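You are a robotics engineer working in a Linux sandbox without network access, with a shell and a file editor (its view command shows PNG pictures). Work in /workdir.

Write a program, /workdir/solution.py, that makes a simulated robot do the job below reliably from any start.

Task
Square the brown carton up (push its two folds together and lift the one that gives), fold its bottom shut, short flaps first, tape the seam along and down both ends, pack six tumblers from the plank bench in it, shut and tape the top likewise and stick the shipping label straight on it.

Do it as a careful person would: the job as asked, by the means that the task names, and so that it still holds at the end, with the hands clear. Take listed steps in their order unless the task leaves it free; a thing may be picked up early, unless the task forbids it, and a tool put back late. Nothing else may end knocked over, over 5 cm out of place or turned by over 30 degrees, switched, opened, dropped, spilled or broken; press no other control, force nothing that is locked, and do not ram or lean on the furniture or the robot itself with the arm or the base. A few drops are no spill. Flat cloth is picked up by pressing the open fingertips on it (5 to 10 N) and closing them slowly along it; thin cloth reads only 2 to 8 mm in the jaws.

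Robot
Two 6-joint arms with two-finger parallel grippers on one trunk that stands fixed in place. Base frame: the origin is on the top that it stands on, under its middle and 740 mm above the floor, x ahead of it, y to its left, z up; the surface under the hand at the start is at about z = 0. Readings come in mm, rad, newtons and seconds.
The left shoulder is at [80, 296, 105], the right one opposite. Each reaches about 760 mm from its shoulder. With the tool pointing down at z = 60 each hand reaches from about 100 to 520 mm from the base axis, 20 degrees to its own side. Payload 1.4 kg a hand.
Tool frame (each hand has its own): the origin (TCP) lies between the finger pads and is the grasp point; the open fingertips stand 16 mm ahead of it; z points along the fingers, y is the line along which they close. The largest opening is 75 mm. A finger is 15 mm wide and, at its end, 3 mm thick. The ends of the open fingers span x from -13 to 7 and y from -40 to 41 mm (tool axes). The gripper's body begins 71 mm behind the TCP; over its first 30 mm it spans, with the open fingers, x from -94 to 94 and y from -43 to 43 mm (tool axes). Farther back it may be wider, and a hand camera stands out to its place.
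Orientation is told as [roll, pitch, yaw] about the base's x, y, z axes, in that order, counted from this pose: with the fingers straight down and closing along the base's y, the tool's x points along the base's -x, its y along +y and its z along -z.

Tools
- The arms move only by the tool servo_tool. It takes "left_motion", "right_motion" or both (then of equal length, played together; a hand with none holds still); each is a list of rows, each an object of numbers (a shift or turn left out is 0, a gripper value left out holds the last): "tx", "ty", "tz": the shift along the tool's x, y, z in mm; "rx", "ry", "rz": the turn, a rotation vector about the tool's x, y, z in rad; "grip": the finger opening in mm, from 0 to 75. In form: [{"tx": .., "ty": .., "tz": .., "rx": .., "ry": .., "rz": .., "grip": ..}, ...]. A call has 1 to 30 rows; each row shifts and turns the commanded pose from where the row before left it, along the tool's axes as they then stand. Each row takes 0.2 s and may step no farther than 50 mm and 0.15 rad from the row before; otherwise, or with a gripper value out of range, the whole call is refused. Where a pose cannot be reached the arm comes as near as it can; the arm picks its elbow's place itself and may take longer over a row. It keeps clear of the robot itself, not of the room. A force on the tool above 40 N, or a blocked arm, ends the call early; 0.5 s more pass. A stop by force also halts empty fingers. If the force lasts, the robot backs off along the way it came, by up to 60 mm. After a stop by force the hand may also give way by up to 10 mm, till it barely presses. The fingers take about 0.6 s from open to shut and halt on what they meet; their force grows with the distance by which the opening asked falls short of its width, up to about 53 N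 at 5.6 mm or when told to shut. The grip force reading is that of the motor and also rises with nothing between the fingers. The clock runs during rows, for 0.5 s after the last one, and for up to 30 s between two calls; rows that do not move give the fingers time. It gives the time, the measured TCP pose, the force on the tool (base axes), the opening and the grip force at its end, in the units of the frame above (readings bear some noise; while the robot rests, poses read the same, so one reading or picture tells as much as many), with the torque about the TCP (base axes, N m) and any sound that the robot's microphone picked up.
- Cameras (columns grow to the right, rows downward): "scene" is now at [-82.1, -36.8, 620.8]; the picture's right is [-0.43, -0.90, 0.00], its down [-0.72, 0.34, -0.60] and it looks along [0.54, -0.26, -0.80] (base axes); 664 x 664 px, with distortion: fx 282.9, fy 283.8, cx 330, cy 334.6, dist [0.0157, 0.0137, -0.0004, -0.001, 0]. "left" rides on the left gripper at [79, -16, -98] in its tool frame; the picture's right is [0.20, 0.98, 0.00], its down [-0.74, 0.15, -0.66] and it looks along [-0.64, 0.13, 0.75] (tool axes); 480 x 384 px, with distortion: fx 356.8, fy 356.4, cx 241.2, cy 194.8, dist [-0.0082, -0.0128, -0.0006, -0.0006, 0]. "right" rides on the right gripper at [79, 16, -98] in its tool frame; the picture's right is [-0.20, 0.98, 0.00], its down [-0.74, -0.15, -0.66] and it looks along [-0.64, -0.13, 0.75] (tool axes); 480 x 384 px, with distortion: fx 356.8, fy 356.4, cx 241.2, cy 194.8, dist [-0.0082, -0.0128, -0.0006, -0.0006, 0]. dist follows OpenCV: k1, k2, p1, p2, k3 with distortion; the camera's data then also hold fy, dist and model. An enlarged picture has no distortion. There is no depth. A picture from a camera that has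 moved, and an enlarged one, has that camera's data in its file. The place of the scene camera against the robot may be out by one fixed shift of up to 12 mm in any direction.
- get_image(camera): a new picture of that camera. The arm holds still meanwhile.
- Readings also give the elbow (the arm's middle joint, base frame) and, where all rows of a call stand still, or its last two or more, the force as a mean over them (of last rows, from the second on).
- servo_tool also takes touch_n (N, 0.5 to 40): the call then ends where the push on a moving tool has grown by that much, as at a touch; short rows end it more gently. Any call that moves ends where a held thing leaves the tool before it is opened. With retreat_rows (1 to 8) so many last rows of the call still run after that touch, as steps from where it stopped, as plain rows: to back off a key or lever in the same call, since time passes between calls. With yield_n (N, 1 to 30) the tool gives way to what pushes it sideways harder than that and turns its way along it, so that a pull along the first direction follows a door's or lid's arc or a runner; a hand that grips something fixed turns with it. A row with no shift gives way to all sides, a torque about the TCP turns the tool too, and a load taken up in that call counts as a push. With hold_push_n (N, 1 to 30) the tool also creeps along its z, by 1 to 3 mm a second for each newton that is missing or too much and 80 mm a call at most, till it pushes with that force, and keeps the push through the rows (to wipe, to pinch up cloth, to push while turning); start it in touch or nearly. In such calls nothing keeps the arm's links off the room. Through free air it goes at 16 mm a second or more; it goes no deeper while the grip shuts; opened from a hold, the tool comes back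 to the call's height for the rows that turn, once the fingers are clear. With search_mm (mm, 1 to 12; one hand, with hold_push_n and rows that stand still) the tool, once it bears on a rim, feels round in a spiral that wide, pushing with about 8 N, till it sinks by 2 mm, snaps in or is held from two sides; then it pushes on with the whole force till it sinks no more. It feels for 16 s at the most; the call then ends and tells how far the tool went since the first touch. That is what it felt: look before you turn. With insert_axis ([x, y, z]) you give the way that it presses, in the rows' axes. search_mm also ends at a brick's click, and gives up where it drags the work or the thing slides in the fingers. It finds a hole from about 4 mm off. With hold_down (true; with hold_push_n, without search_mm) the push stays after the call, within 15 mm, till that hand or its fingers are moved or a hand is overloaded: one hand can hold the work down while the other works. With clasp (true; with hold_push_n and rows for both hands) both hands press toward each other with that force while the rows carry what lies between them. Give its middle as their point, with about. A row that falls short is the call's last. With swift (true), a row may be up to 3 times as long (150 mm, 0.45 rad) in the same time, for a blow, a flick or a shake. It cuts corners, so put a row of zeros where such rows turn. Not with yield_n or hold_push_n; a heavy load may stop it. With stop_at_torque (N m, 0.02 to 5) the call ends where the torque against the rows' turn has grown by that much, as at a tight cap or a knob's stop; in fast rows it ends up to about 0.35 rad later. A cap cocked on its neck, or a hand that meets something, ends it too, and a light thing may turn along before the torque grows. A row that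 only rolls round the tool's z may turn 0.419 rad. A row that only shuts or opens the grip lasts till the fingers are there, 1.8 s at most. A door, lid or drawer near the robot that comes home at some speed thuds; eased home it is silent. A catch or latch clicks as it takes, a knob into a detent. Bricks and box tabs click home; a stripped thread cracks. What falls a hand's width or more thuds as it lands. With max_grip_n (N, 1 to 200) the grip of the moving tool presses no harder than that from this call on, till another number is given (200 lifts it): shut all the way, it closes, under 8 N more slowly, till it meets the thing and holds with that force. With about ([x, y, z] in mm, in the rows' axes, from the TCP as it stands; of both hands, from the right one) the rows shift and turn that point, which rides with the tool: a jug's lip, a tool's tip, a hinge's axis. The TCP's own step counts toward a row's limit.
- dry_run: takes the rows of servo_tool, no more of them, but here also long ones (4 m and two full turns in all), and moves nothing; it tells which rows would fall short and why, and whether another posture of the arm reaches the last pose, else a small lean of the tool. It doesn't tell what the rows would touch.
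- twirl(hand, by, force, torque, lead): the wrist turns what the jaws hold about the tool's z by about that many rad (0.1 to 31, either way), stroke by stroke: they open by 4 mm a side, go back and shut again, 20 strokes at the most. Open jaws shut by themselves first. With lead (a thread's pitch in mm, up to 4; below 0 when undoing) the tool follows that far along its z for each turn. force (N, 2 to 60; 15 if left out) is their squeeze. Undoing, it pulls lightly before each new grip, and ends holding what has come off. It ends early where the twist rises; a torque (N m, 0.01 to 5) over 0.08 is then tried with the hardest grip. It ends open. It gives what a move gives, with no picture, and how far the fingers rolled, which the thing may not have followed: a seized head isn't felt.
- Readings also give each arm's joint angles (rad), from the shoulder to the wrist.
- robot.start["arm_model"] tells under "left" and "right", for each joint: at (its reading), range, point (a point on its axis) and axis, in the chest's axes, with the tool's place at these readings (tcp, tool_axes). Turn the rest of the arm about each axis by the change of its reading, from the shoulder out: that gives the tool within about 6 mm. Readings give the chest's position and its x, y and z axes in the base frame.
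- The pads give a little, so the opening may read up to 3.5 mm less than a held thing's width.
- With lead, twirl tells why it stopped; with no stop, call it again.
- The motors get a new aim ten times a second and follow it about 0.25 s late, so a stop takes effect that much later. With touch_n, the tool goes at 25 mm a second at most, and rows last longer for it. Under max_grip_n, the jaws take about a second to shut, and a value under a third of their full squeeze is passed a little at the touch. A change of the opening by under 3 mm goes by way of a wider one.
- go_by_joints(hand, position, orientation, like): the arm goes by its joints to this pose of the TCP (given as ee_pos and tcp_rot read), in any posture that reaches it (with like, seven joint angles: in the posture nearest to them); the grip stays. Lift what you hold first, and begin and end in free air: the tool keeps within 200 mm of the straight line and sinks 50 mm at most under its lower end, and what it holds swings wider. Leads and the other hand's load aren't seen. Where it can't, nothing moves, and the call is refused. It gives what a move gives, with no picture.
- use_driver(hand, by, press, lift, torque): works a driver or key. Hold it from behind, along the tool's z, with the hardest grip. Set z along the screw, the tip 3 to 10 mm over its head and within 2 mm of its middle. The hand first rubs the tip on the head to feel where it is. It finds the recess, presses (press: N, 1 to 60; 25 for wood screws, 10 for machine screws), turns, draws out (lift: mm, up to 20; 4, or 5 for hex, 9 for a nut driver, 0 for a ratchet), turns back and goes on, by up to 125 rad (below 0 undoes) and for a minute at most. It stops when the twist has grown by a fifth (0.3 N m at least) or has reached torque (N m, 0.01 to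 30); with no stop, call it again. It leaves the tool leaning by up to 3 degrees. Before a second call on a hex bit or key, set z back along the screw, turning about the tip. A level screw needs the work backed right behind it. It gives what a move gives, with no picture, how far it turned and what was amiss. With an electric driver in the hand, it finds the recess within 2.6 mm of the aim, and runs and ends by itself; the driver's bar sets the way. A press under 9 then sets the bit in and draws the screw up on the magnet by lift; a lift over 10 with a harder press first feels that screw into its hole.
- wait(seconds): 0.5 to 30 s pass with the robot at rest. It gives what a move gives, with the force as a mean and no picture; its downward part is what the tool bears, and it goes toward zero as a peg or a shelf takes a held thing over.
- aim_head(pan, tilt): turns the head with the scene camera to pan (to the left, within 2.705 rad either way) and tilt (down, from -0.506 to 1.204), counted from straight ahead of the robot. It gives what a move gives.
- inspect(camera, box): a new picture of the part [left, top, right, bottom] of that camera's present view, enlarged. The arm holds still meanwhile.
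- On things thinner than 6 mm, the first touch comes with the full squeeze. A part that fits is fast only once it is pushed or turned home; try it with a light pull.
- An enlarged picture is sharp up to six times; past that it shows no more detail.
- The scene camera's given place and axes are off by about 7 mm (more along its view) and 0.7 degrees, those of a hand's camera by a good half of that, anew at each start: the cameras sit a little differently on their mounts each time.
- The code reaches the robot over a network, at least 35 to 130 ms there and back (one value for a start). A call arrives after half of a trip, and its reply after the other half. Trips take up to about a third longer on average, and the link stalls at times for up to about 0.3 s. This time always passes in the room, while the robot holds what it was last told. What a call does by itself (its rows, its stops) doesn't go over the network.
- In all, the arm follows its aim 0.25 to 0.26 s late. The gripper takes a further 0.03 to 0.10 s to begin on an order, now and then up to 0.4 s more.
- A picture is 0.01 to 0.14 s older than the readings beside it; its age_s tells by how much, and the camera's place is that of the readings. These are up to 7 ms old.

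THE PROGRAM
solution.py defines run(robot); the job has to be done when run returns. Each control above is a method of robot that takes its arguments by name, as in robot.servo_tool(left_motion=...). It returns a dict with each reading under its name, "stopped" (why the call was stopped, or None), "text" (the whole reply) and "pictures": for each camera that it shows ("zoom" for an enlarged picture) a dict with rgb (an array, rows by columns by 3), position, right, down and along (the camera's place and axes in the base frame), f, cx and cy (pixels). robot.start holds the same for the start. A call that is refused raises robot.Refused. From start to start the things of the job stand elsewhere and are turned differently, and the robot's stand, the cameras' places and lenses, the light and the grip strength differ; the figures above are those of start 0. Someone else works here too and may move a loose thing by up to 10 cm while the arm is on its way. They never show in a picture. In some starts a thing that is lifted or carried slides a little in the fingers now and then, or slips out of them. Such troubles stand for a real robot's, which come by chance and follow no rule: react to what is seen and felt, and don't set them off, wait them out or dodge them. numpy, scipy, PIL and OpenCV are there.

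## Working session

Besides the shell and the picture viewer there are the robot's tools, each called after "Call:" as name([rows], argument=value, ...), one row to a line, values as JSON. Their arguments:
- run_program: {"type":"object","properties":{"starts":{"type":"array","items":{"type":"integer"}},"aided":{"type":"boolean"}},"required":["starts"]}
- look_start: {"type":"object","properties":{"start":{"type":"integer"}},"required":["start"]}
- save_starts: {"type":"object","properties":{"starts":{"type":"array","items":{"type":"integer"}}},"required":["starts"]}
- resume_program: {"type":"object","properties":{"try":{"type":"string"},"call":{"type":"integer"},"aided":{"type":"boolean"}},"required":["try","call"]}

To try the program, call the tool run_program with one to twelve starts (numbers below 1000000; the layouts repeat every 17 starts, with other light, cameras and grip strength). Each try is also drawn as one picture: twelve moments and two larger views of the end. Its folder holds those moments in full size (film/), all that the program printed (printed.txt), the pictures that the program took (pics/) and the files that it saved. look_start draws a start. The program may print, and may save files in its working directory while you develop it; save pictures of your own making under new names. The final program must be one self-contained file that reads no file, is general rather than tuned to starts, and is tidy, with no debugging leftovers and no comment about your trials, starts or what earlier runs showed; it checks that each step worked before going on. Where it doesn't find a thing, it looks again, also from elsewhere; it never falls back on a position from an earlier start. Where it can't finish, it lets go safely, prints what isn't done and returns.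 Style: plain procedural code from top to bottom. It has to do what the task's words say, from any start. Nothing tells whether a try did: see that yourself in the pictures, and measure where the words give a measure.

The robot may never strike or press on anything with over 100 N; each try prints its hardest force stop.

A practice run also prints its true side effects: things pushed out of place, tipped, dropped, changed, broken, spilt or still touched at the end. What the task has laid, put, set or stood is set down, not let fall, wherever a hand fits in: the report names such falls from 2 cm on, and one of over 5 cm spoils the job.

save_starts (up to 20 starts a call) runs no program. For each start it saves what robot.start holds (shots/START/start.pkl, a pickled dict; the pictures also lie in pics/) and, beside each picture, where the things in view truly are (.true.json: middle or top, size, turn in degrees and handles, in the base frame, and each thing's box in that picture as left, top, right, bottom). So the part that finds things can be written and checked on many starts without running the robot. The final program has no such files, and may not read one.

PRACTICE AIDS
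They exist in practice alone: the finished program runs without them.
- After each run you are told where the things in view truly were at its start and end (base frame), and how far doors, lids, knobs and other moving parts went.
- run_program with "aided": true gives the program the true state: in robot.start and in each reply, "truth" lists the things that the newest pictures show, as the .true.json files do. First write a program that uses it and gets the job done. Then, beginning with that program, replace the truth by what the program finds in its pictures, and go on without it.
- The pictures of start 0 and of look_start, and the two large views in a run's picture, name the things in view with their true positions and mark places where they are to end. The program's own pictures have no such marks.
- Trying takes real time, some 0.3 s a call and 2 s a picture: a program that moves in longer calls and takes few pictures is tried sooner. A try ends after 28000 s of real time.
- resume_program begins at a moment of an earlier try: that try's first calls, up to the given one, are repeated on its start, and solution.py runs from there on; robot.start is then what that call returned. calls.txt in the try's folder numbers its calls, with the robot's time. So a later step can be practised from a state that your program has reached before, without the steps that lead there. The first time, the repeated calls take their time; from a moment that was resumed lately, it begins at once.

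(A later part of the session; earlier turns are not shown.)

Call:
run_program(starts=[131,126,128,125,136,140,150,152,139,146,138,148], aided=true)

```text
start 131: the program ran to its end; ended at 390 s after 234 calls; force stops 0; side effects: none; picture: runs/102_start131/film.png
truly, at the start (base frame, mm): brown carton middle [316.0, -478.0, 2.0], turned -26.0 degrees; tumbler middle [398.0, -177.0, 29.0], turned -14.0 degrees; brown carton inside top [299.0, -513.0, 74.0], turned -26.0 degrees; tumbler middle [376.0, -321.0, 29.0], turned -38.0 degrees; tumbler middle [297.0, -277.0, 29.0], turned -58.0 degrees; tumbler middle [450.0, -280.0, 29.0], turned -43.0 degrees; tumbler middle [309.0, -126.0, 29.0], turned -40.0 degrees; tumbler middle [236.0, -200.0, 29.0], turned -49.0 degrees; shipping label middle [552.0, -396.0, 75.0], turned -18.0 degrees; brown carton left bottom flap middle [256.0, -535.0, 8.0], turned to 0.0 degrees (shut 90.0, open 0.0); brown carton front bottom flap middle [281.0, -551.0, 2.0], turned to 0.0 degrees (shut 90.0, open 0.0); brown carton left wall middle [289.0, -465.0, 8.0], turned to 2.0 degrees (shut 90.0, open 0.0); brown carton back bottom flap middle [407.0, -611.0, 11.0], turned to 0.0 degrees (shut 90.0, open 0.0); brown carton left top flap middle [323.0, -395.0, 8.0], turned to 0.0 degrees (shut 90.0, open 0.0); brown carton back wall middle [443.0, -538.0, 11.0], turned to 178.0 degrees (shut 90.0, open 0.0); brown carton front top flap middle [351.0, -404.0, 2.0], turned to 0.0 degrees (shut 90.0, open 0.0)
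truly, at the end (base frame, mm): brown carton middle [197.0, 47.0, 2.0], turned -79.0 degrees; tumbler middle [405.0, -78.0, 29.0], turned -3.0 degrees; brown carton inside top [158.0, 39.0, 74.0], turned -79.0 degrees; tumbler middle [398.0, 21.0, 29.0], turned 49.0 degrees; tumbler middle [445.0, 101.0, 29.0], turned 7.0 degrees; tumbler middle [361.0, 180.0, 29.0], turned 0.0 degrees; tumbler middle [458.0, -268.0, 29.0], turned -54.0 degrees; shipping label middle [552.0, -396.0, 75.0], turned -18.0 degrees; tumbler middle [418.0, -154.0, 29.0], turned -25.0 degrees
truly, parts that move: brown carton left bottom flap turns from 90 (shut) to 0 (open) degrees: 0 at the start, 0 to 0 on the way, 0 at the end; brown carton front bottom flap turns from 90 (shut) to 0 (open) degrees: 0 at the start, 0 to 0.1 on the way, 0.1 at the end; brown carton left wall turns from 90 (shut) to 0 (open) degrees: 2 at the start, 2 to 2 on the way, 2 at the end; brown carton back bottom flap turns from 90 (shut) to 0 (open) degrees: 0 at the start, 0 to 0 on the way, 0 at the end; brown carton left top flap turns from 90 (shut) to 0 (open) degrees: 0 at the start, 0 to 0.4 on the way, 0.2 at the end; brown carton back wall turns from 90 (shut) to 0 (open) degrees: 178 at the start, 178 to 178 on the way, 178 at the end; brown carton front top flap turns from 90 (shut) to 0 (open) degrees: 0 at the start, 0 to 0.1 on the way, 0.1 at the end; brown carton back top flap turns from 90 (shut) to 0 (open) degrees: 0 at the start, -0.1 to 0 on the way, -0.1 at the end
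[131] While squaring the carton up: the carton is not to be seen in the shape that it should have
[182] While squaring the carton up: the flat carton cannot be brought between the arms
[232] While squaring the carton up: the flat carton cannot be brought between the arms
halted
calls 234 clock 390 real 603

start 126: the program ran to its end; ended at 1201 s after 653 calls; force stops 0; side effects: none; picture: runs/102_start126/film.png
truly, at the start (base frame, mm): brown carton middle [365.0, -514.0, 2.0], turned -52.0 degrees; tumbler middle [494.0, -409.0, 29.0], turned -95.0 degrees; brown carton inside top [334.0, -538.0, 74.0], turned -52.0 degrees; tumbler middle [310.0, -160.0, 29.0], turned -45.0 degrees; tumbler middle [367.0, -217.0, 29.0], turned -45.0 degrees; tumbler middle [310.0, -274.0, 29.0], turned -45.0 degrees; tumbler middle [424.0, -274.0, 29.0], turned -45.0 degrees; tumbler middle [252.0, -217.0, 29.0], turned -45.0 degrees; shipping label middle [540.0, -337.0, 75.0], turned -45.0 degrees; brown carton left bottom flap middle [285.0, -538.0, 8.0], turned to 0.0 degrees (shut 90.0, open 0.0); brown carton front bottom flap middle [301.0, -564.0, 2.0], turned to 0.0 degrees (shut 90.0, open 0.0); brown carton back bottom flap middle [387.0, -674.0, 11.0], turned to 0.0 degrees (shut 90.0, open 0.0); brown carton left wall middle [346.0, -490.0, 8.0], turned to 2.0 degrees (shut 90.0, open 0.0); brown carton right bottom flap middle [409.0, -695.0, 4.0], turned to -0.0 degrees (shut 90.0, open 0.0); brown carton back wall middle [451.0, -624.0, 11.0], turned to 178.0 degrees (shut 90.0, open 0.0); brown carton left top flap middle [407.0, -442.0, 8.0], turned to 0.0 degrees (shut 90.0, open 0.0)
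truly, at the end (base frame, mm): brown carton middle [175.0, 31.0, 47.0], turned 10.0 degrees; tumbler middle [181.0, -2.0, 33.0], turned 17.0 degrees; shipping label middle [184.0, -18.0, 95.0], turned 100.0 degrees; brown carton back top flap middle [200.0, -74.0, 93.0], turned to 90.0 degrees (shut 90.0, open 0.0)
truly, parts that move: brown carton left bottom flap turns from 90 (shut) to 0 (open) degrees: 0 at the start, 0 to 152 on the way, 89.7 at the end; brown carton front bottom flap turns from 90 (shut) to 0 (open) degrees: 0 at the start, 0 to 90.3 on the way, 90 at the end; brown carton back bottom flap turns from 90 (shut) to 0 (open) degrees: 0 at the start, -0.5 to 90.3 on the way, 90 at the end; brown carton left wall turns from 90 (shut) to 0 (open) degrees: 2 at the start, 2 to 135 on the way, 87.2 at the end; brown carton right bottom flap turns from 90 (shut) to 0 (open) degrees: -0 at the start, -0 to 151.9 on the way, 89.7 at the end; brown carton back wall turns from 90 (shut) to 0 (open) degrees: 178 at the start, 45 to 178 on the way, 92.8 at the end; brown carton left top flap turns from 90 (shut) to 0 (open) degrees: 0 at the start, -1.9 to 112.7 on the way, 89.9 at the end; brown carton front top flap turns from 90 (shut) to 0 (open) degrees: 0 at the start, 0 to 90.3 on the way, 90.2 at the end
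calls 653 clock 1201 real 1625

start 128: the program ran to its end; ended at 1172 s after 705 calls; force stops 0; side effects: none; picture: runs/102_start128/film.png
truly, at the start (base frame, mm): tumbler middle [189.0, 83.0, 29.0], turned -100.0 degrees; brown carton inside top [94.0, -78.0, 74.0], turned -91.0 degrees; tumbler middle [343.0, -130.0, 29.0], turned -110.0 degrees; tumbler middle [199.0, 161.0, 29.0], turned -60.0 degrees; tumbler middle [369.0, 267.0, 29.0], turned -89.0 degrees; tumbler middle [278.0, 168.0, 29.0], turned -63.0 degrees; tumbler middle [208.0, 301.0, 29.0], turned -79.0 degrees; shipping label middle [312.0, 22.0, 75.0], turned -81.0 degrees; carton leaflet middle [588.0, -196.0, 133.0], turned -88.0 degrees; brown carton back top flap middle [213.0, -220.0, 11.0], turned to 0.0 degrees (shut 90.0, open 0.0); red tape gun middle [194.0, -430.0, 29.0], turned 0.0 degrees; label feeder middle [344.0, 26.0, 38.0], turned -81.0 degrees; brown carton back wall middle [132.0, -219.0, 11.0], turned to 178.0 degrees (shut 90.0, open 0.0); brown carton front top flap middle [215.0, -80.0, 2.0], turned to 0.0 degrees (shut 90.0, open 0.0); brown carton left top flap middle [212.0, -50.0, 8.0], turned to 0.0 degrees (shut 90.0, open 0.0); brown carton back bottom flap middle [51.0, -218.0, 11.0], turned to 0.0 degrees (shut 90.0, open 0.0)
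truly, at the end (base frame, mm): brown carton middle [171.0, 32.0, 47.0], turned 9.0 degrees; tumbler middle [177.0, 3.0, 33.0], turned -115.0 degrees; shipping label middle [188.0, -65.0, 95.0], turned -81.0 degrees; brown carton back top flap middle [192.0, -74.0, 93.0], turned to 90.0 degrees (shut 90.0, open 0.0)
truly, parts that move: brown carton back top flap turns from 90 (shut) to 0 (open) degrees: 0 at the start, -0.1 to 90.3 on the way, 90 at the end; brown carton back wall turns from 90 (shut) to 0 (open) degrees: 178 at the start, 45 to 178 on the way, 91.3 at the end; brown carton front top flap turns from 90 (shut) to 0 (open) degrees: 0 at the start, 0 to 90.3 on the way, 90.2 at the end; brown carton left top flap turns from 90 (shut) to 0 (open) degrees: 0 at the start, -1.6 to 113 on the way, 89.8 at the end; brown carton back bottom flap turns from 90 (shut) to 0 (open) degrees: 0 at the start, -1.1 to 90.3 on the way, 90 at the end; brown carton left wall turns from 90 (shut) to 0 (open) degrees: 2 at the start, 2 to 135 on the way, 88.7 at the end; brown carton left bottom flap turns from 90 (shut) to 0 (open) degrees: 0 at the start, 0 to 152 on the way, 89.7 at the end; brown carton front bottom flap turns from 90 (shut) to 0 (open) degrees: 0 at the start, 0 to 90.3 on the way, 90 at the end
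[72] While making room: a tumbler is not where it was
[140] While making room: a move ended early: stopped in row 22 (right hand): the held thing left the tool; the commanded pose is now the measured one
calls 705 clock 1172 real 1611

start 125: the program ran to its end; ended at 1254 s after 664 calls; force stops 0; side effects: none; picture: runs/102_start125/film.png
truly, at the start (base frame, mm): tumbler middle [261.0, -50.0, 29.0], turned -55.0 degrees; tumbler middle [19.0, -126.0, 29.0], turned -20.0 degrees; tumbler middle [266.0, -179.0, 29.0], turned -23.0 degrees; tumbler middle [318.0, 9.0, 29.0], turned -47.0 degrees; tumbler middle [354.0, -227.0, 29.0], turned 131.0 degrees; tumbler middle [183.0, -140.0, 29.0], turned -26.0 degrees; shipping label middle [364.0, -103.0, 75.0], turned -65.0 degrees; brown carton back top flap middle [403.0, -379.0, 11.0], turned to 0.0 degrees (shut 90.0, open 0.0); brown carton front top flap middle [273.0, -328.0, 2.0], turned to 0.0 degrees (shut 90.0, open 0.0); brown carton left top flap middle [244.0, -320.0, 8.0], turned to 0.0 degrees (shut 90.0, open 0.0); brown carton back wall middle [374.0, -454.0, 11.0], turned to 178.0 degrees (shut 90.0, open 0.0); label feeder middle [394.0, -89.0, 38.0], turned -65.0 degrees; brown carton left wall middle [215.0, -392.0, 8.0], turned to 2.0 degrees (shut 90.0, open 0.0); brown carton back bottom flap middle [344.0, -530.0, 11.0], turned to 0.0 degrees (shut 90.0, open 0.0); brown carton front bottom flap middle [214.0, -479.0, 2.0], turned to 0.0 degrees (shut 90.0, open 0.0); brown carton left bottom flap middle [187.0, -465.0, 8.0], turned to 0.0 degrees (shut 90.0, open 0.0)
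truly, at the end (base frame, mm): brown carton middle [175.0, 32.0, 47.0], turned 8.0 degrees; tumbler middle [190.0, -78.0, 33.0], turned 97.0 degrees; shipping label middle [193.0, -62.0, 95.0], turned -83.0 degrees; brown carton back top flap middle [197.0, -74.0, 93.0], turned to 90.1 degrees (shut 90.0, open 0.0)
truly, parts that move: brown carton back top flap turns from 90 (shut) to 0 (open) degrees: 0 at the start, 0 to 90.3 on the way, 90.1 at the end; brown carton front top flap turns from 90 (shut) to 0 (open) degrees: 0 at the start, 0 to 90.3 on the way, 90.2 at the end; brown carton left top flap turns from 90 (shut) to 0 (open) degrees: 0 at the start, -2 to 111.8 on the way, 89.8 at the end; brown carton back wall turns from 90 (shut) to 0 (open) degrees: 178 at the start, 45 to 178 on the way, 92.8 at the end; brown carton left wall turns from 90 (shut) to 0 (open) degrees: 2 at the start, 2 to 135 on the way, 87.2 at the end; brown carton back bottom flap turns from 90 (shut) to 0 (open) degrees: 0 at the start, -0.7 to 90.3 on the way, 90 at the end; brown carton front bottom flap turns from 90 (shut) to 0 (open) degrees: 0 at the start, -0.3 to 90.3 on the way, 90 at the end; brown carton left bottom flap turns from 90 (shut) to 0 (open) degrees: 0 at the start, 0 to 152.1 on the way, 89.7 at the end
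calls 664 clock 1254 real 1676

start 136: the program ran to its end; ended at 1158 s after 628 calls; force stops 0; side effects: order label is still touched; picture: runs/102_start136/film.png
truly, at the start (base frame, mm): tumbler middle [315.0, -142.0, 29.0], turned -34.0 degrees; brown carton inside top [215.0, -459.0, 74.0], turned -48.0 degrees; tumbler middle [351.0, -256.0, 29.0], turned -64.0 degrees; tumbler middle [171.0, -127.0, 29.0], turned -77.0 degrees; tumbler middle [250.0, -197.0, 29.0], turned -54.0 degrees; tumbler middle [475.0, -276.0, 29.0], turned -133.0 degrees; tumbler middle [272.0, -50.0, 29.0], turned -69.0 degrees; shipping label middle [414.0, -134.0, 75.0], turned -40.0 degrees; brown carton front top flap middle [306.0, -379.0, 2.0], turned to 0.0 degrees (shut 90.0, open 0.0); brown carton left top flap middle [283.0, -359.0, 8.0], turned to 0.0 degrees (shut 90.0, open 0.0); label feeder middle [436.0, -109.0, 38.0], turned -40.0 degrees; brown carton back top flap middle [399.0, -483.0, 11.0], turned to 0.0 degrees (shut 90.0, open 0.0); brown carton left wall middle [225.0, -410.0, 8.0], turned to 2.0 degrees (shut 90.0, open 0.0); brown carton back wall middle [338.0, -537.0, 11.0], turned to 178.0 degrees (shut 90.0, open 0.0); brown carton left bottom flap middle [167.0, -462.0, 8.0], turned to 0.0 degrees (shut 90.0, open 0.0); brown carton front bottom flap middle [184.0, -487.0, 2.0], turned to 0.0 degrees (shut 90.0, open 0.0)
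truly, at the end (base frame, mm): brown carton middle [176.0, 39.0, 47.0], turned 10.0 degrees; tumbler middle [198.0, -67.0, 33.0], turned 100.0 degrees; shipping label middle [298.0, -276.0, 424.0], turned 9.0 degrees; brown carton back top flap middle [202.0, -66.0, 93.0], turned to 90.1 degrees (shut 90.0, open 0.0)
truly, parts that move: brown carton front top flap turns from 90 (shut) to 0 (open) degrees: 0 at the start, 0 to 90.3 on the way, 90.2 at the end; brown carton left top flap turns from 90 (shut) to 0 (open) degrees: 0 at the start, -1.5 to 112.5 on the way, 89.9 at the end; brown carton back top flap turns from 90 (shut) to 0 (open) degrees: 0 at the start, 0 to 90.3 on the way, 90.1 at the end; brown carton left wall turns from 90 (shut) to 0 (open) degrees: 2 at the start, 2 to 135 on the way, 87.2 at the end; brown carton back wall turns from 90 (shut) to 0 (open) degrees: 178 at the start, 45 to 178 on the way, 92.8 at the end; brown carton left bottom flap turns from 90 (shut) to 0 (open) degrees: 0 at the start, 0 to 152.6 on the way, 89.7 at the end; brown carton front bottom flap turns from 90 (shut) to 0 (open) degrees: 0 at the start, -1.2 to 90.3 on the way, 90 at the end; brown carton back bottom flap turns from 90 (shut) to 0 (open) degrees: 0 at the start, -2.4 to 90.3 on the way, 90 at the end
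[614] While sticking the label on: the label does not lie on the carton
[620] While sticking the label on: the label does not lie on the carton
[626] While sticking the label on: the label does not lie on the carton
halted
calls 628 clock 1157 real 1575

start 140: the program ran to its end; ended at 1147 s after 621 calls; force stops 0; side effects: none; picture: runs/102_start140/film.png
truly, at the start (base frame, mm): tumbler middle [239.0, -89.0, 29.0], turned -45.0 degrees; tumbler middle [400.0, -301.0, 29.0], turned 38.0 degrees; tumbler middle [239.0, -204.0, 29.0], turned -45.0 degrees; tumbler middle [354.0, -204.0, 29.0], turned -45.0 degrees; tumbler middle [296.0, -146.0, 29.0], turned -45.0 degrees; tumbler middle [182.0, -146.0, 29.0], turned -45.0 degrees; shipping label middle [469.0, -267.0, 75.0], turned -45.0 degrees; label feeder middle [492.0, -243.0, 38.0], turned -45.0 degrees; brown carton left top flap middle [376.0, -387.0, 8.0], turned to 0.0 degrees (shut 90.0, open 0.0); brown carton front top flap middle [400.0, -406.0, 2.0], turned to 0.0 degrees (shut 90.0, open 0.0); brown carton left wall middle [322.0, -442.0, 8.0], turned to 2.0 degrees (shut 90.0, open 0.0); brown carton back top flap middle [499.0, -505.0, 11.0], turned to 0.0 degrees (shut 90.0, open 0.0); brown carton left bottom flap middle [267.0, -497.0, 8.0], turned to 0.0 degrees (shut 90.0, open 0.0); brown carton front bottom flap middle [285.0, -521.0, 2.0], turned to 0.0 degrees (shut 90.0, open 0.0); brown carton back wall middle [442.0, -562.0, 11.0], turned to 178.0 degrees (shut 90.0, open 0.0); brown carton back bottom flap middle [384.0, -620.0, 11.0], turned to 0.0 degrees (shut 90.0, open 0.0)
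truly, at the end (base frame, mm): brown carton middle [171.0, 32.0, 47.0], turned 9.0 degrees; tumbler middle [180.0, -3.0, 33.0], turned 45.0 degrees; shipping label middle [180.0, -15.0, 95.0], turned 99.0 degrees; brown carton back top flap middle [194.0, -74.0, 93.0], turned to 89.7 degrees (shut 90.0, open 0.0); brown carton right top flap middle [251.0, -30.0, 89.0], turned to 89.7 degrees (shut 90.0, open 0.0)
truly, parts that move: brown carton left top flap turns from 90 (shut) to 0 (open) degrees: 0 at the start, -1.4 to 108.5 on the way, 89.7 at the end; brown carton front top flap turns from 90 (shut) to 0 (open) degrees: 0 at the start, 0 to 90.3 on the way, 89.8 at the end; brown carton left wall turns from 90 (shut) to 0 (open) degrees: 2 at the start, 2 to 135 on the way, 87.2 at the end; brown carton back top flap turns from 90 (shut) to 0 (open) degrees: 0 at the start, 0 to 90.3 on the way, 89.7 at the end; brown carton left bottom flap turns from 90 (shut) to 0 (open) degrees: 0 at the start, 0 to 152.6 on the way, 89.7 at the end; brown carton front bottom flap turns from 90 (shut) to 0 (open) degrees: 0 at the start, -1.4 to 90.4 on the way, 90 at the end; brown carton back wall turns from 90 (shut) to 0 (open) degrees: 178 at the start, 45 to 178 on the way, 92.8 at the end; brown carton back bottom flap turns from 90 (shut) to 0 (open) degrees: 0 at the start, -1.7 to 90.3 on the way, 90 at the end
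calls 621 clock 1146 real 1570

start 150: the program ran to its end; ended at 1105 s after 622 calls; force stops 0; side effects: none; picture: runs/102_start150/film.png
truly, at the start (base frame, mm): tumbler middle [296.0, -146.0, 29.0], turned -45.0 degrees; tumbler middle [239.0, -89.0, 29.0], turned -45.0 degrees; tumbler middle [354.0, -204.0, 29.0], turned -45.0 degrees; tumbler middle [296.0, -261.0, 29.0], turned -45.0 degrees; tumbler middle [239.0, -204.0, 29.0], turned -45.0 degrees; tumbler middle [182.0, -146.0, 29.0], turned -45.0 degrees; shipping label middle [469.0, -267.0, 75.0], turned -45.0 degrees; label feeder middle [492.0, -243.0, 38.0], turned -45.0 degrees; brown carton left top flap middle [376.0, -387.0, 8.0], turned to 0.0 degrees (shut 90.0, open 0.0); brown carton front top flap middle [400.0, -406.0, 2.0], turned to 0.0 degrees (shut 90.0, open 0.0); brown carton left wall middle [322.0, -442.0, 8.0], turned to 2.0 degrees (shut 90.0, open 0.0); brown carton back top flap middle [499.0, -505.0, 11.0], turned to 0.0 degrees (shut 90.0, open 0.0); brown carton left bottom flap middle [267.0, -497.0, 8.0], turned to 0.0 degrees (shut 90.0, open 0.0); brown carton front bottom flap middle [285.0, -521.0, 2.0], turned to 0.0 degrees (shut 90.0, open 0.0); brown carton back wall middle [442.0, -562.0, 11.0], turned to 178.0 degrees (shut 90.0, open 0.0); brown carton back bottom flap middle [384.0, -620.0, 11.0], turned to 0.0 degrees (shut 90.0, open 0.0)
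truly, at the end (base frame, mm): brown carton middle [174.0, 37.0, 47.0], turned 9.0 degrees; tumbler middle [121.0, -80.0, 36.0], turned 28.0 degrees; tumbler middle [191.0, -66.0, 33.0], turned -44.0 degrees; tumbler middle [180.0, 2.0, 33.0], turned -116.0 degrees; shipping label middle [183.0, -2.0, 95.0], turned 99.0 degrees; brown carton back top flap middle [198.0, -68.0, 93.0], turned to 89.9 degrees (shut 90.0, open 0.0); brown carton right top flap middle [254.0, -24.0, 89.0], turned to 89.9 degrees (shut 90.0, open 0.0)
truly, parts that move: brown carton left top flap turns from 90 (shut) to 0 (open) degrees: 0 at the start, -1.4 to 113.1 on the way, 89.9 at the end; brown carton front top flap turns from 90 (shut) to 0 (open) degrees: 0 at the start, 0 to 90.3 on the way, 90.2 at the end; brown carton left wall turns from 90 (shut) to 0 (open) degrees: 2 at the start, 2 to 135 on the way, 87.2 at the end; brown carton back top flap turns from 90 (shut) to 0 (open) degrees: 0 at the start, 0 to 90.3 on the way, 89.9 at the end; brown carton left bottom flap turns from 90 (shut) to 0 (open) degrees: 0 at the start, 0 to 152.9 on the way, 89.7 at the end; brown carton front bottom flap turns from 90 (shut) to 0 (open) degrees: 0 at the start, -1.5 to 90.3 on the way, 90 at the end; brown carton back wall turns from 90 (shut) to 0 (open) degrees: 178 at the start, 45 to 178 on the way, 92.8 at the end; brown carton back bottom flap turns from 90 (shut) to 0 (open) degrees: 0 at the start, -1.5 to 90.3 on the way, 90 at the end
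[322] While packing the tumblers: a tumbler is not where it was
calls 622 clock 1105 real 1501

start 152: the program ran to its end; ended at 1131 s after 623 calls; force stops 0; side effects: none; picture: runs/102_start152/film.png
truly, at the start (base frame, mm): brown carton middle [343.0, -463.0, 2.0], turned -45.0 degrees; tumbler middle [296.0, -261.0, 29.0], turned -45.0 degrees; tumbler middle [296.0, -146.0, 29.0], turned -45.0 degrees; tumbler middle [239.0, -89.0, 29.0], turned -45.0 degrees; tumbler middle [182.0, -146.0, 29.0], turned -45.0 degrees; tumbler middle [239.0, -204.0, 29.0], turned -45.0 degrees; tumbler middle [354.0, -204.0, 29.0], turned -45.0 degrees; shipping label middle [469.0, -267.0, 75.0], turned -45.0 degrees; label feeder middle [492.0, -243.0, 38.0], turned -45.0 degrees; brown carton left top flap middle [376.0, -387.0, 8.0], turned to 0.0 degrees (shut 90.0, open 0.0); brown carton front top flap middle [400.0, -406.0, 2.0], turned to 0.0 degrees (shut 90.0, open 0.0); brown carton left wall middle [322.0, -442.0, 8.0], turned to 2.0 degrees (shut 90.0, open 0.0); brown carton back top flap middle [499.0, -505.0, 11.0], turned to 0.0 degrees (shut 90.0, open 0.0); brown carton left bottom flap middle [267.0, -497.0, 8.0], turned to 0.0 degrees (shut 90.0, open 0.0); brown carton front bottom flap middle [285.0, -521.0, 2.0], turned to 0.0 degrees (shut 90.0, open 0.0); brown carton back wall middle [442.0, -562.0, 11.0], turned to 178.0 degrees (shut 90.0, open 0.0)
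truly, at the end (base frame, mm): brown carton middle [176.0, 33.0, 47.0], turned 10.0 degrees; tumbler middle [195.0, -75.0, 33.0], turned 23.0 degrees; tumbler middle [182.0, -3.0, 33.0], turned -126.0 degrees; shipping label middle [191.0, -63.0, 95.0], turned 100.0 degrees; brown carton back top flap middle [201.0, -72.0, 93.0], turned to 90.1 degrees (shut 90.0, open 0.0)
truly, parts that move: brown carton left top flap turns from 90 (shut) to 0 (open) degrees: 0 at the start, -0.9 to 111.9 on the way, 89.9 at the end; brown carton front top flap turns from 90 (shut) to 0 (open) degrees: 0 at the start, 0 to 90.3 on the way, 90.2 at the end; brown carton left wall turns from 90 (shut) to 0 (open) degrees: 2 at the start, 2 to 135 on the way, 87.3 at the end; brown carton back top flap turns from 90 (shut) to 0 (open) degrees: 0 at the start, 0 to 90.3 on the way, 90.1 at the end; brown carton left bottom flap turns from 90 (shut) to 0 (open) degrees: 0 at the start, 0 to 152.7 on the way, 89.7 at the end; brown carton front bottom flap turns from 90 (shut) to 0 (open) degrees: 0 at the start, 0 to 90.3 on the way, 90 at the end; brown carton back wall turns from 90 (shut) to 0 (open) degrees: 178 at the start, 45 to 178 on the way, 92.7 at the end; brown carton back bottom flap turns from 90 (shut) to 0 (open) degrees: 0 at the start, -4.9 to 90.3 on the way, 90 at the end
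[378] While packing the tumblers: a tumbler is not where it was
calls 623 clock 1131 real 1525

start 139: the program ran to its end; ended at 1195 s after 668 calls; force stops 0; side effects: none; picture: runs/102_start139/film.png
truly, at the start (base frame, mm): brown carton middle [272.0, -392.0, 2.0], turned -45.0 degrees; tumbler middle [346.0, -245.0, 29.0], turned 52.0 degrees; tumbler middle [414.0, -317.0, 29.0], turned -146.0 degrees; tumbler middle [168.0, -18.0, 29.0], turned -45.0 degrees; tumbler middle [226.0, -190.0, 29.0], turned -45.0 degrees; tumbler middle [111.0, -76.0, 29.0], turned -45.0 degrees; tumbler middle [283.0, -133.0, 29.0], turned -45.0 degrees; shipping label middle [398.0, -196.0, 75.0], turned -45.0 degrees; brown carton front top flap middle [330.0, -335.0, 2.0], turned to 0.0 degrees (shut 90.0, open 0.0); brown carton left top flap middle [306.0, -316.0, 8.0], turned to 0.0 degrees (shut 90.0, open 0.0); label feeder middle [421.0, -173.0, 38.0], turned -45.0 degrees; brown carton back top flap middle [429.0, -434.0, 11.0], turned to 0.0 degrees (shut 90.0, open 0.0); brown carton left wall middle [251.0, -371.0, 8.0], turned to 2.0 degrees (shut 90.0, open 0.0); brown carton back wall middle [371.0, -491.0, 11.0], turned to 178.0 degrees (shut 90.0, open 0.0); brown carton left bottom flap middle [196.0, -426.0, 8.0], turned to 0.0 degrees (shut 90.0, open 0.0); brown carton front bottom flap middle [215.0, -450.0, 2.0], turned to 0.0 degrees (shut 90.0, open 0.0)
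truly, at the end (base frame, mm): brown carton middle [171.0, 35.0, 47.0], turned 11.0 degrees; tumbler middle [192.0, -74.0, 33.0], turned 64.0 degrees; tumbler middle [181.0, -2.0, 33.0], turned -80.0 degrees; shipping label middle [199.0, -63.0, 95.0], turned -78.0 degrees; brown carton back top flap middle [197.0, -70.0, 93.0], turned to 90.1 degrees (shut 90.0, open 0.0)
truly, parts that move: brown carton front top flap turns from 90 (shut) to 0 (open) degrees: 0 at the start, 0 to 90.3 on the way, 90.2 at the end; brown carton left top flap turns from 90 (shut) to 0 (open) degrees: 0 at the start, -1.7 to 112.8 on the way, 89.9 at the end; brown carton back top flap turns from 90 (shut) to 0 (open) degrees: 0 at the start, 0 to 90.3 on the way, 90.1 at the end; brown carton left wall turns from 90 (shut) to 0 (open) degrees: 2 at the start, 2 to 135 on the way, 87.3 at the end; brown carton back wall turns from 90 (shut) to 0 (open) degrees: 178 at the start, 45 to 178 on the way, 92.7 at the end; brown carton left bottom flap turns from 90 (shut) to 0 (open) degrees: 0 at the start, 0 to 153.2 on the way, 89.7 at the end; brown carton front bottom flap turns from 90 (shut) to 0 (open) degrees: 0 at the start, -0.2 to 90.4 on the way, 90 at the end; brown carton back bottom flap turns from 90 (shut) to 0 (open) degrees: 0 at the start, -0.3 to 90.3 on the way, 90 at the end
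[349] While packing the tumblers: a tumbler is not where it was
[370] While packing the tumblers: a move ended early: stopped in row 5 (left hand): the held thing left the tool; the commanded pose is now the measured one
calls 668 clock 1195 real 1645

start 146: the program ran to its end; ended at 1092 s after 624 calls; force stops 0; side effects: none; picture: runs/102_start146/film.png
truly, at the start (base frame, mm): tumbler middle [333.0, 63.0, 29.0], turned -112.0 degrees; brown carton inside top [109.0, -148.0, 74.0], turned -82.0 degrees; tumbler middle [193.0, 18.0, 29.0], turned -90.0 degrees; tumbler middle [302.0, -44.0, 29.0], turned -83.0 degrees; tumbler middle [275.0, 144.0, 29.0], turned -120.0 degrees; tumbler middle [163.0, 197.0, 29.0], turned -97.0 degrees; tumbler middle [152.0, 91.0, 29.0], turned -106.0 degrees; shipping label middle [297.0, -167.0, 75.0], turned -84.0 degrees; label feeder middle [330.0, -163.0, 38.0], turned -84.0 degrees; brown carton back top flap middle [248.0, -269.0, 11.0], turned to 0.0 degrees (shut 90.0, open 0.0); carton leaflet middle [616.0, -335.0, 133.0], turned -90.0 degrees; brown carton back wall middle [168.0, -280.0, 11.0], turned to 178.0 degrees (shut 90.0, open 0.0); brown carton front top flap middle [228.0, -130.0, 2.0], turned to 0.0 degrees (shut 90.0, open 0.0); red tape gun middle [219.0, -500.0, 29.0], turned -8.0 degrees; brown carton left top flap middle [220.0, -101.0, 8.0], turned to 0.0 degrees (shut 90.0, open 0.0); brown carton back bottom flap middle [87.0, -292.0, 11.0], turned to 0.0 degrees (shut 90.0, open 0.0)
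truly, at the end (base frame, mm): brown carton middle [171.0, 35.0, 47.0], turned 8.0 degrees; tumbler middle [185.0, -71.0, 33.0], turned 4.0 degrees; shipping label middle [187.0, -58.0, 95.0], turned -79.0 degrees; brown carton back top flap middle [193.0, -71.0, 93.0], turned to 90.0 degrees (shut 90.0, open 0.0)
truly, parts that move: brown carton back top flap turns from 90 (shut) to 0 (open) degrees: 0 at the start, 0 to 90.3 on the way, 90 at the end; brown carton back wall turns from 90 (shut) to 0 (open) degrees: 178 at the start, 45 to 178 on the way, 92.8 at the end; brown carton front top flap turns from 90 (shut) to 0 (open) degrees: 0 at the start, -0.9 to 90.3 on the way, 90 at the end; brown carton left top flap turns from 90 (shut) to 0 (open) degrees: 0 at the start, -1.5 to 113.4 on the way, 89.7 at the end; brown carton back bottom flap turns from 90 (shut) to 0 (open) degrees: 0 at the start, -0.2 to 90.3 on the way, 90 at the end; brown carton left wall turns from 90 (shut) to 0 (open) degrees: 2 at the start, 2 to 135 on the way, 87.2 at the end; brown carton left bottom flap turns from 90 (shut) to 0 (open) degrees: 0 at the start, 0 to 152.3 on the way, 89.7 at the end; brown carton front bottom flap turns from 90 (shut) to 0 (open) degrees: 0 at the start, 0 to 90.3 on the way, 90 at the end
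[97] While making room: a tumbler is not where it was
calls 624 clock 1092 real 1472

start 138: the program ran to its end; ended at 1114 s after 619 calls; force stops 0; side effects: none; picture: runs/102_start138/film.png
truly, at the start (base frame, mm): tumbler middle [269.0, 6.0, 29.0], turned -106.0 degrees; brown carton inside top [144.0, -153.0, 74.0], turned -86.0 degrees; tumbler middle [337.0, 95.0, 29.0], turned -98.0 degrees; tumbler middle [184.0, 84.0, 29.0], turned -82.0 degrees; tumbler middle [309.0, 208.0, 29.0], turned -109.0 degrees; tumbler middle [212.0, 179.0, 29.0], turned -66.0 degrees; tumbler middle [186.0, 9.0, 29.0], turned -96.0 degrees; shipping label middle [384.0, -43.0, 75.0], turned -92.0 degrees; brown carton back top flap middle [275.0, -283.0, 11.0], turned to 0.0 degrees (shut 90.0, open 0.0); carton leaflet middle [591.0, -367.0, 133.0], turned -81.0 degrees; brown carton back wall middle [194.0, -289.0, 11.0], turned to 178.0 degrees (shut 90.0, open 0.0); brown carton front top flap middle [264.0, -143.0, 2.0], turned to 0.0 degrees (shut 90.0, open 0.0); brown carton left top flap middle [258.0, -114.0, 8.0], turned to 0.0 degrees (shut 90.0, open 0.0); label feeder middle [417.0, -45.0, 38.0], turned -92.0 degrees; red tape gun middle [173.0, -487.0, 29.0], turned 15.0 degrees; brown carton left wall middle [181.0, -120.0, 8.0], turned to 2.0 degrees (shut 90.0, open 0.0)
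truly, at the end (base frame, mm): brown carton middle [178.0, 29.0, 47.0], turned 10.0 degrees; tumbler middle [185.0, -8.0, 33.0], turned -142.0 degrees; shipping label middle [193.0, -64.0, 95.0], turned -78.0 degrees; brown carton back top flap middle [201.0, -77.0, 93.0], turned to 90.2 degrees (shut 90.0, open 0.0)
truly, parts that move: brown carton back top flap turns from 90 (shut) to 0 (open) degrees: 0 at the start, 0 to 90.3 on the way, 90.2 at the end; brown carton back wall turns from 90 (shut) to 0 (open) degrees: 178 at the start, 45 to 178 on the way, 91.9 at the end; brown carton front top flap turns from 90 (shut) to 0 (open) degrees: 0 at the start, 0 to 90.3 on the way, 90.2 at the end; brown carton left top flap turns from 90 (shut) to 0 (open) degrees: 0 at the start, -1.2 to 113.6 on the way, 89.9 at the end; brown carton left wall turns from 90 (shut) to 0 (open) degrees: 2 at the start, 2 to 135 on the way, 88.1 at the end; brown carton left bottom flap turns from 90 (shut) to 0 (open) degrees: 0 at the start, 0 to 153.1 on the way, 89.7 at the end; brown carton front bottom flap turns from 90 (shut) to 0 (open) degrees: 0 at the start, 0 to 90.4 on the way, 90 at the end; brown carton back bottom flap turns from 90 (shut) to 0 (open) degrees: 0 at the start, -0.1 to 90.4 on the way, 90 at the end
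calls 619 clock 1114 real 1482

start 148: the program ran to its end; ended at 1004 s after 584 calls; force stops 0; side effects: none; picture: runs/102_start148/film.png
truly, at the start (base frame, mm): brown carton middle [316.0, -478.0, 2.0], turned -26.0 degrees; tumbler middle [398.0, -177.0, 29.0], turned -14.0 degrees; brown carton inside top [299.0, -513.0, 74.0], turned -26.0 degrees; tumbler middle [376.0, -321.0, 29.0], turned -38.0 degrees; tumbler middle [297.0, -277.0, 29.0], turned -58.0 degrees; tumbler middle [450.0, -280.0, 29.0], turned -43.0 degrees; tumbler middle [309.0, -126.0, 29.0], turned -40.0 degrees; tumbler middle [236.0, -200.0, 29.0], turned -49.0 degrees; shipping label middle [552.0, -396.0, 75.0], turned -18.0 degrees; brown carton left bottom flap middle [256.0, -535.0, 8.0], turned to 0.0 degrees (shut 90.0, open 0.0); brown carton front bottom flap middle [281.0, -551.0, 2.0], turned to 0.0 degrees (shut 90.0, open 0.0); brown carton left wall middle [289.0, -465.0, 8.0], turned to 2.0 degrees (shut 90.0, open 0.0); brown carton back bottom flap middle [407.0, -611.0, 11.0], turned to 0.0 degrees (shut 90.0, open 0.0); brown carton left top flap middle [323.0, -395.0, 8.0], turned to 0.0 degrees (shut 90.0, open 0.0); brown carton back wall middle [443.0, -538.0, 11.0], turned to 178.0 degrees (shut 90.0, open 0.0); brown carton front top flap middle [351.0, -404.0, 2.0], turned to 0.0 degrees (shut 90.0, open 0.0)
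truly, at the end (base frame, mm): brown carton middle [173.0, 35.0, 47.0], turned 11.0 degrees; tumbler middle [191.0, -73.0, 33.0], turned 45.0 degrees; tumbler middle [182.0, 1.0, 33.0], turned 67.0 degrees; tumbler middle [267.0, -57.0, 36.0], turned 64.0 degrees; shipping label middle [552.0, -397.0, 75.0], turned -18.0 degrees; brown carton back top flap middle [198.0, -77.0, 115.0], turned to 52.7 degrees (shut 90.0, open 0.0)
truly, parts that move: brown carton left bottom flap turns from 90 (shut) to 0 (open) degrees: 0 at the start, 0 to 152.2 on the way, 89.7 at the end; brown carton front bottom flap turns from 90 (shut) to 0 (open) degrees: 0 at the start, -0.9 to 90.3 on the way, 90 at the end; brown carton left wall turns from 90 (shut) to 0 (open) degrees: 2 at the start, 2 to 135 on the way, 88.3 at the end; brown carton back bottom flap turns from 90 (shut) to 0 (open) degrees: 0 at the start, -0.9 to 90.3 on the way, 90 at the end; brown carton left top flap turns from 90 (shut) to 0 (open) degrees: 0 at the start, -1.5 to 112.8 on the way, 88.1 at the end; brown carton back wall turns from 90 (shut) to 0 (open) degrees: 178 at the start, 45 to 178 on the way, 91.7 at the end; brown carton front top flap turns from 90 (shut) to 0 (open) degrees: 0 at the start, 0 to 90.3 on the way, 51.9 at the end; brown carton back top flap turns from 90 (shut) to 0 (open) degrees: 0 at the start, 0 to 90.3 on the way, 52.7 at the end
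[102] While making room: a tumbler is not where it was
[402] While packing the tumblers: a move ended early: stopped in row 5 (left hand): the held thing left the tool; the commanded pose is now the measured one
[553] While taping the top: a move ended early: stopped in row 3 (right hand): the held thing left the tool; the commanded pose is now the measured one
[582] While taping the top: tape gun not found
halted
calls 584 clock 1000 real 1372
```

```bash
cd /workdir; awk -F'[][]' '$2>=108' runs/102_start131/log.txt | cut -c1-200 | head -75
```

```text
[118] tumblers [[446.0, -279.0], [395.0, -176.0], [395.0, 22.0], [442.0, 101.0], [402.0, -77.0], [359.0, 182.0]] []
[118] MARK make_room clock 164.7 real 283 cpu 24
[118] route 21.261276233696147 17
[118] drag 517 67 margin 18
[120] confirm 0.99 0.99 1
[122]    drag -6.0 [ 4. -1. -8.]
[123]    drag -8.0 [ 4. -4. -8.]
[124]    drag -8.0 [ 2. -7. -7.]
[125]    drag -7.0 [ 1. -8. -7.]
[126]    drag -7.0 [-2. -8. -6.]
[127]    drag -6.0 [-3. -9. -6.]
[130]    carton [215. -27.] -69.9 [0.22 0.28 0.  ]
[130]        C=([174,20,2.0],-62,0) I=([139,2,74.0],-62,None)
[131]    carton [325.  -0.] -76.7 [0.14 0.13 0.08 0.1  0.27 0.  ]
[131]        C=([174,20,2.0],-62,0) I=([139,2,74.0],-62,None)
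[131] While squaring the carton up: the carton is not to be seen in the shape that it should have
[131]  ['square_up', 'fetch_carton', 'see_carton']
[131] MARK trouble1 clock 195.2 real 333 cpu 31
[133]        C=([174,20,2.0],-62,0) I=([139,2,74.0],-62,None)
[139] route 21.995 5
[139] drag 23 31 margin 18
[141] confirm 0.93 0.93 0
[143]    drag -4.0 [ 4.  3. -6.]
[144]    drag -6.0 [11.  8. -6.]
[147]    carton [211. -24.] -76.5 [0.94 0.94 0.  ]
[147]        C=([197,43,2.0],-77,0) I=([158,34,74.0],-77,None)
[147] route 21.997 3
[147] drag 17 17 margin 18
[149] confirm 0.95 0.95 0
[151]    drag -5.0 [ 5. 14. -6.]
[154]    carton [211. -23.] -77.5 [0.94 0.94 0.  ]
[154]        C=([198,45,2.0],-78,0) I=([159,37,74.0],-78,None)
[154] route 21.997 3
[154] drag 17 15 margin 18
[156] confirm 0.95 0.95 0
[158]    drag -5.0 [ 5. 14. -6.]
[161]    carton [211. -23.] -77.9 [0.94 0.94 0.  ]
[161]        C=([198,45,2.0],-78,0) I=([159,37,74.0],-78,None)
[161] route 21.997 3
[161] drag 17 15 margin 18
[163] confirm 0.95 0.95 0
[165]    drag -5.0 [ 3. 15. -6.]
[168]    carton [211. -23.] -78.1 [0.94 0.94 0.  ]
[168]        C=([198,46,2.0],-78,0) I=([159,37,74.0],-78,None)
[168] route 21.997 3
[168] drag 17 15 margin 18
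[170] confirm 0.95 0.95 0
[172]    drag -5.0 [ 3. 14. -6.]
[175]    carton [211. -22.] -78.1 [0.94 0.94 0.  ]
[175]        C=([198,46,2.0],-78,0) I=([159,38,74.0],-78,None)
[175] route 21.997 3
[175] drag 17 15 margin 18
[177] confirm 0.95 0.95 0
[179]    drag -5.0 [ 2. 13. -6.]
[182]    carton [210. -22.] -78.3 [0.94 0.94 0.  ]
[182]        C=([198,46,2.0],-78,0) I=([159,38,74.0],-78,None)
[182] While squaring the carton up: the flat carton cannot be brought between the arms
[182]  ['square_up', 'fetch_carton']
[182] MARK trouble2 clock 296.7 real 471 cpu 37
[184]        C=([198,46,2.0],-78,0) I=([159,38,74.0],-78,None)
[190] route 21.997 3
[190] drag 16 15 margin 18
[192] confirm 0.95 0.95 0
[194]    drag -5.0 [ 1. 12. -6.]
[197]    carton [210. -22.] -78.4 [0.94 0.94 0.  ]
[197]        C=([198,47,2.0],-78,0) I=([159,39,74.0],-78,None)
[197] route 21.997 3
[197] drag 16 15 margin 18
[199] confirm 0.95 0.95 0
[201]    drag -5.0 [-1. 11. -6.]
[204]    carton [210. -22.] -78.7 [0.94 0.94 0.  ]
[204]        C=([198,47,2.0],-79,0) I=([159,39,74.0],-79,None)
[204] route 21.997 3
[204] drag 16 14 margin 18
[206] confirm 0.95 0.95 0
```

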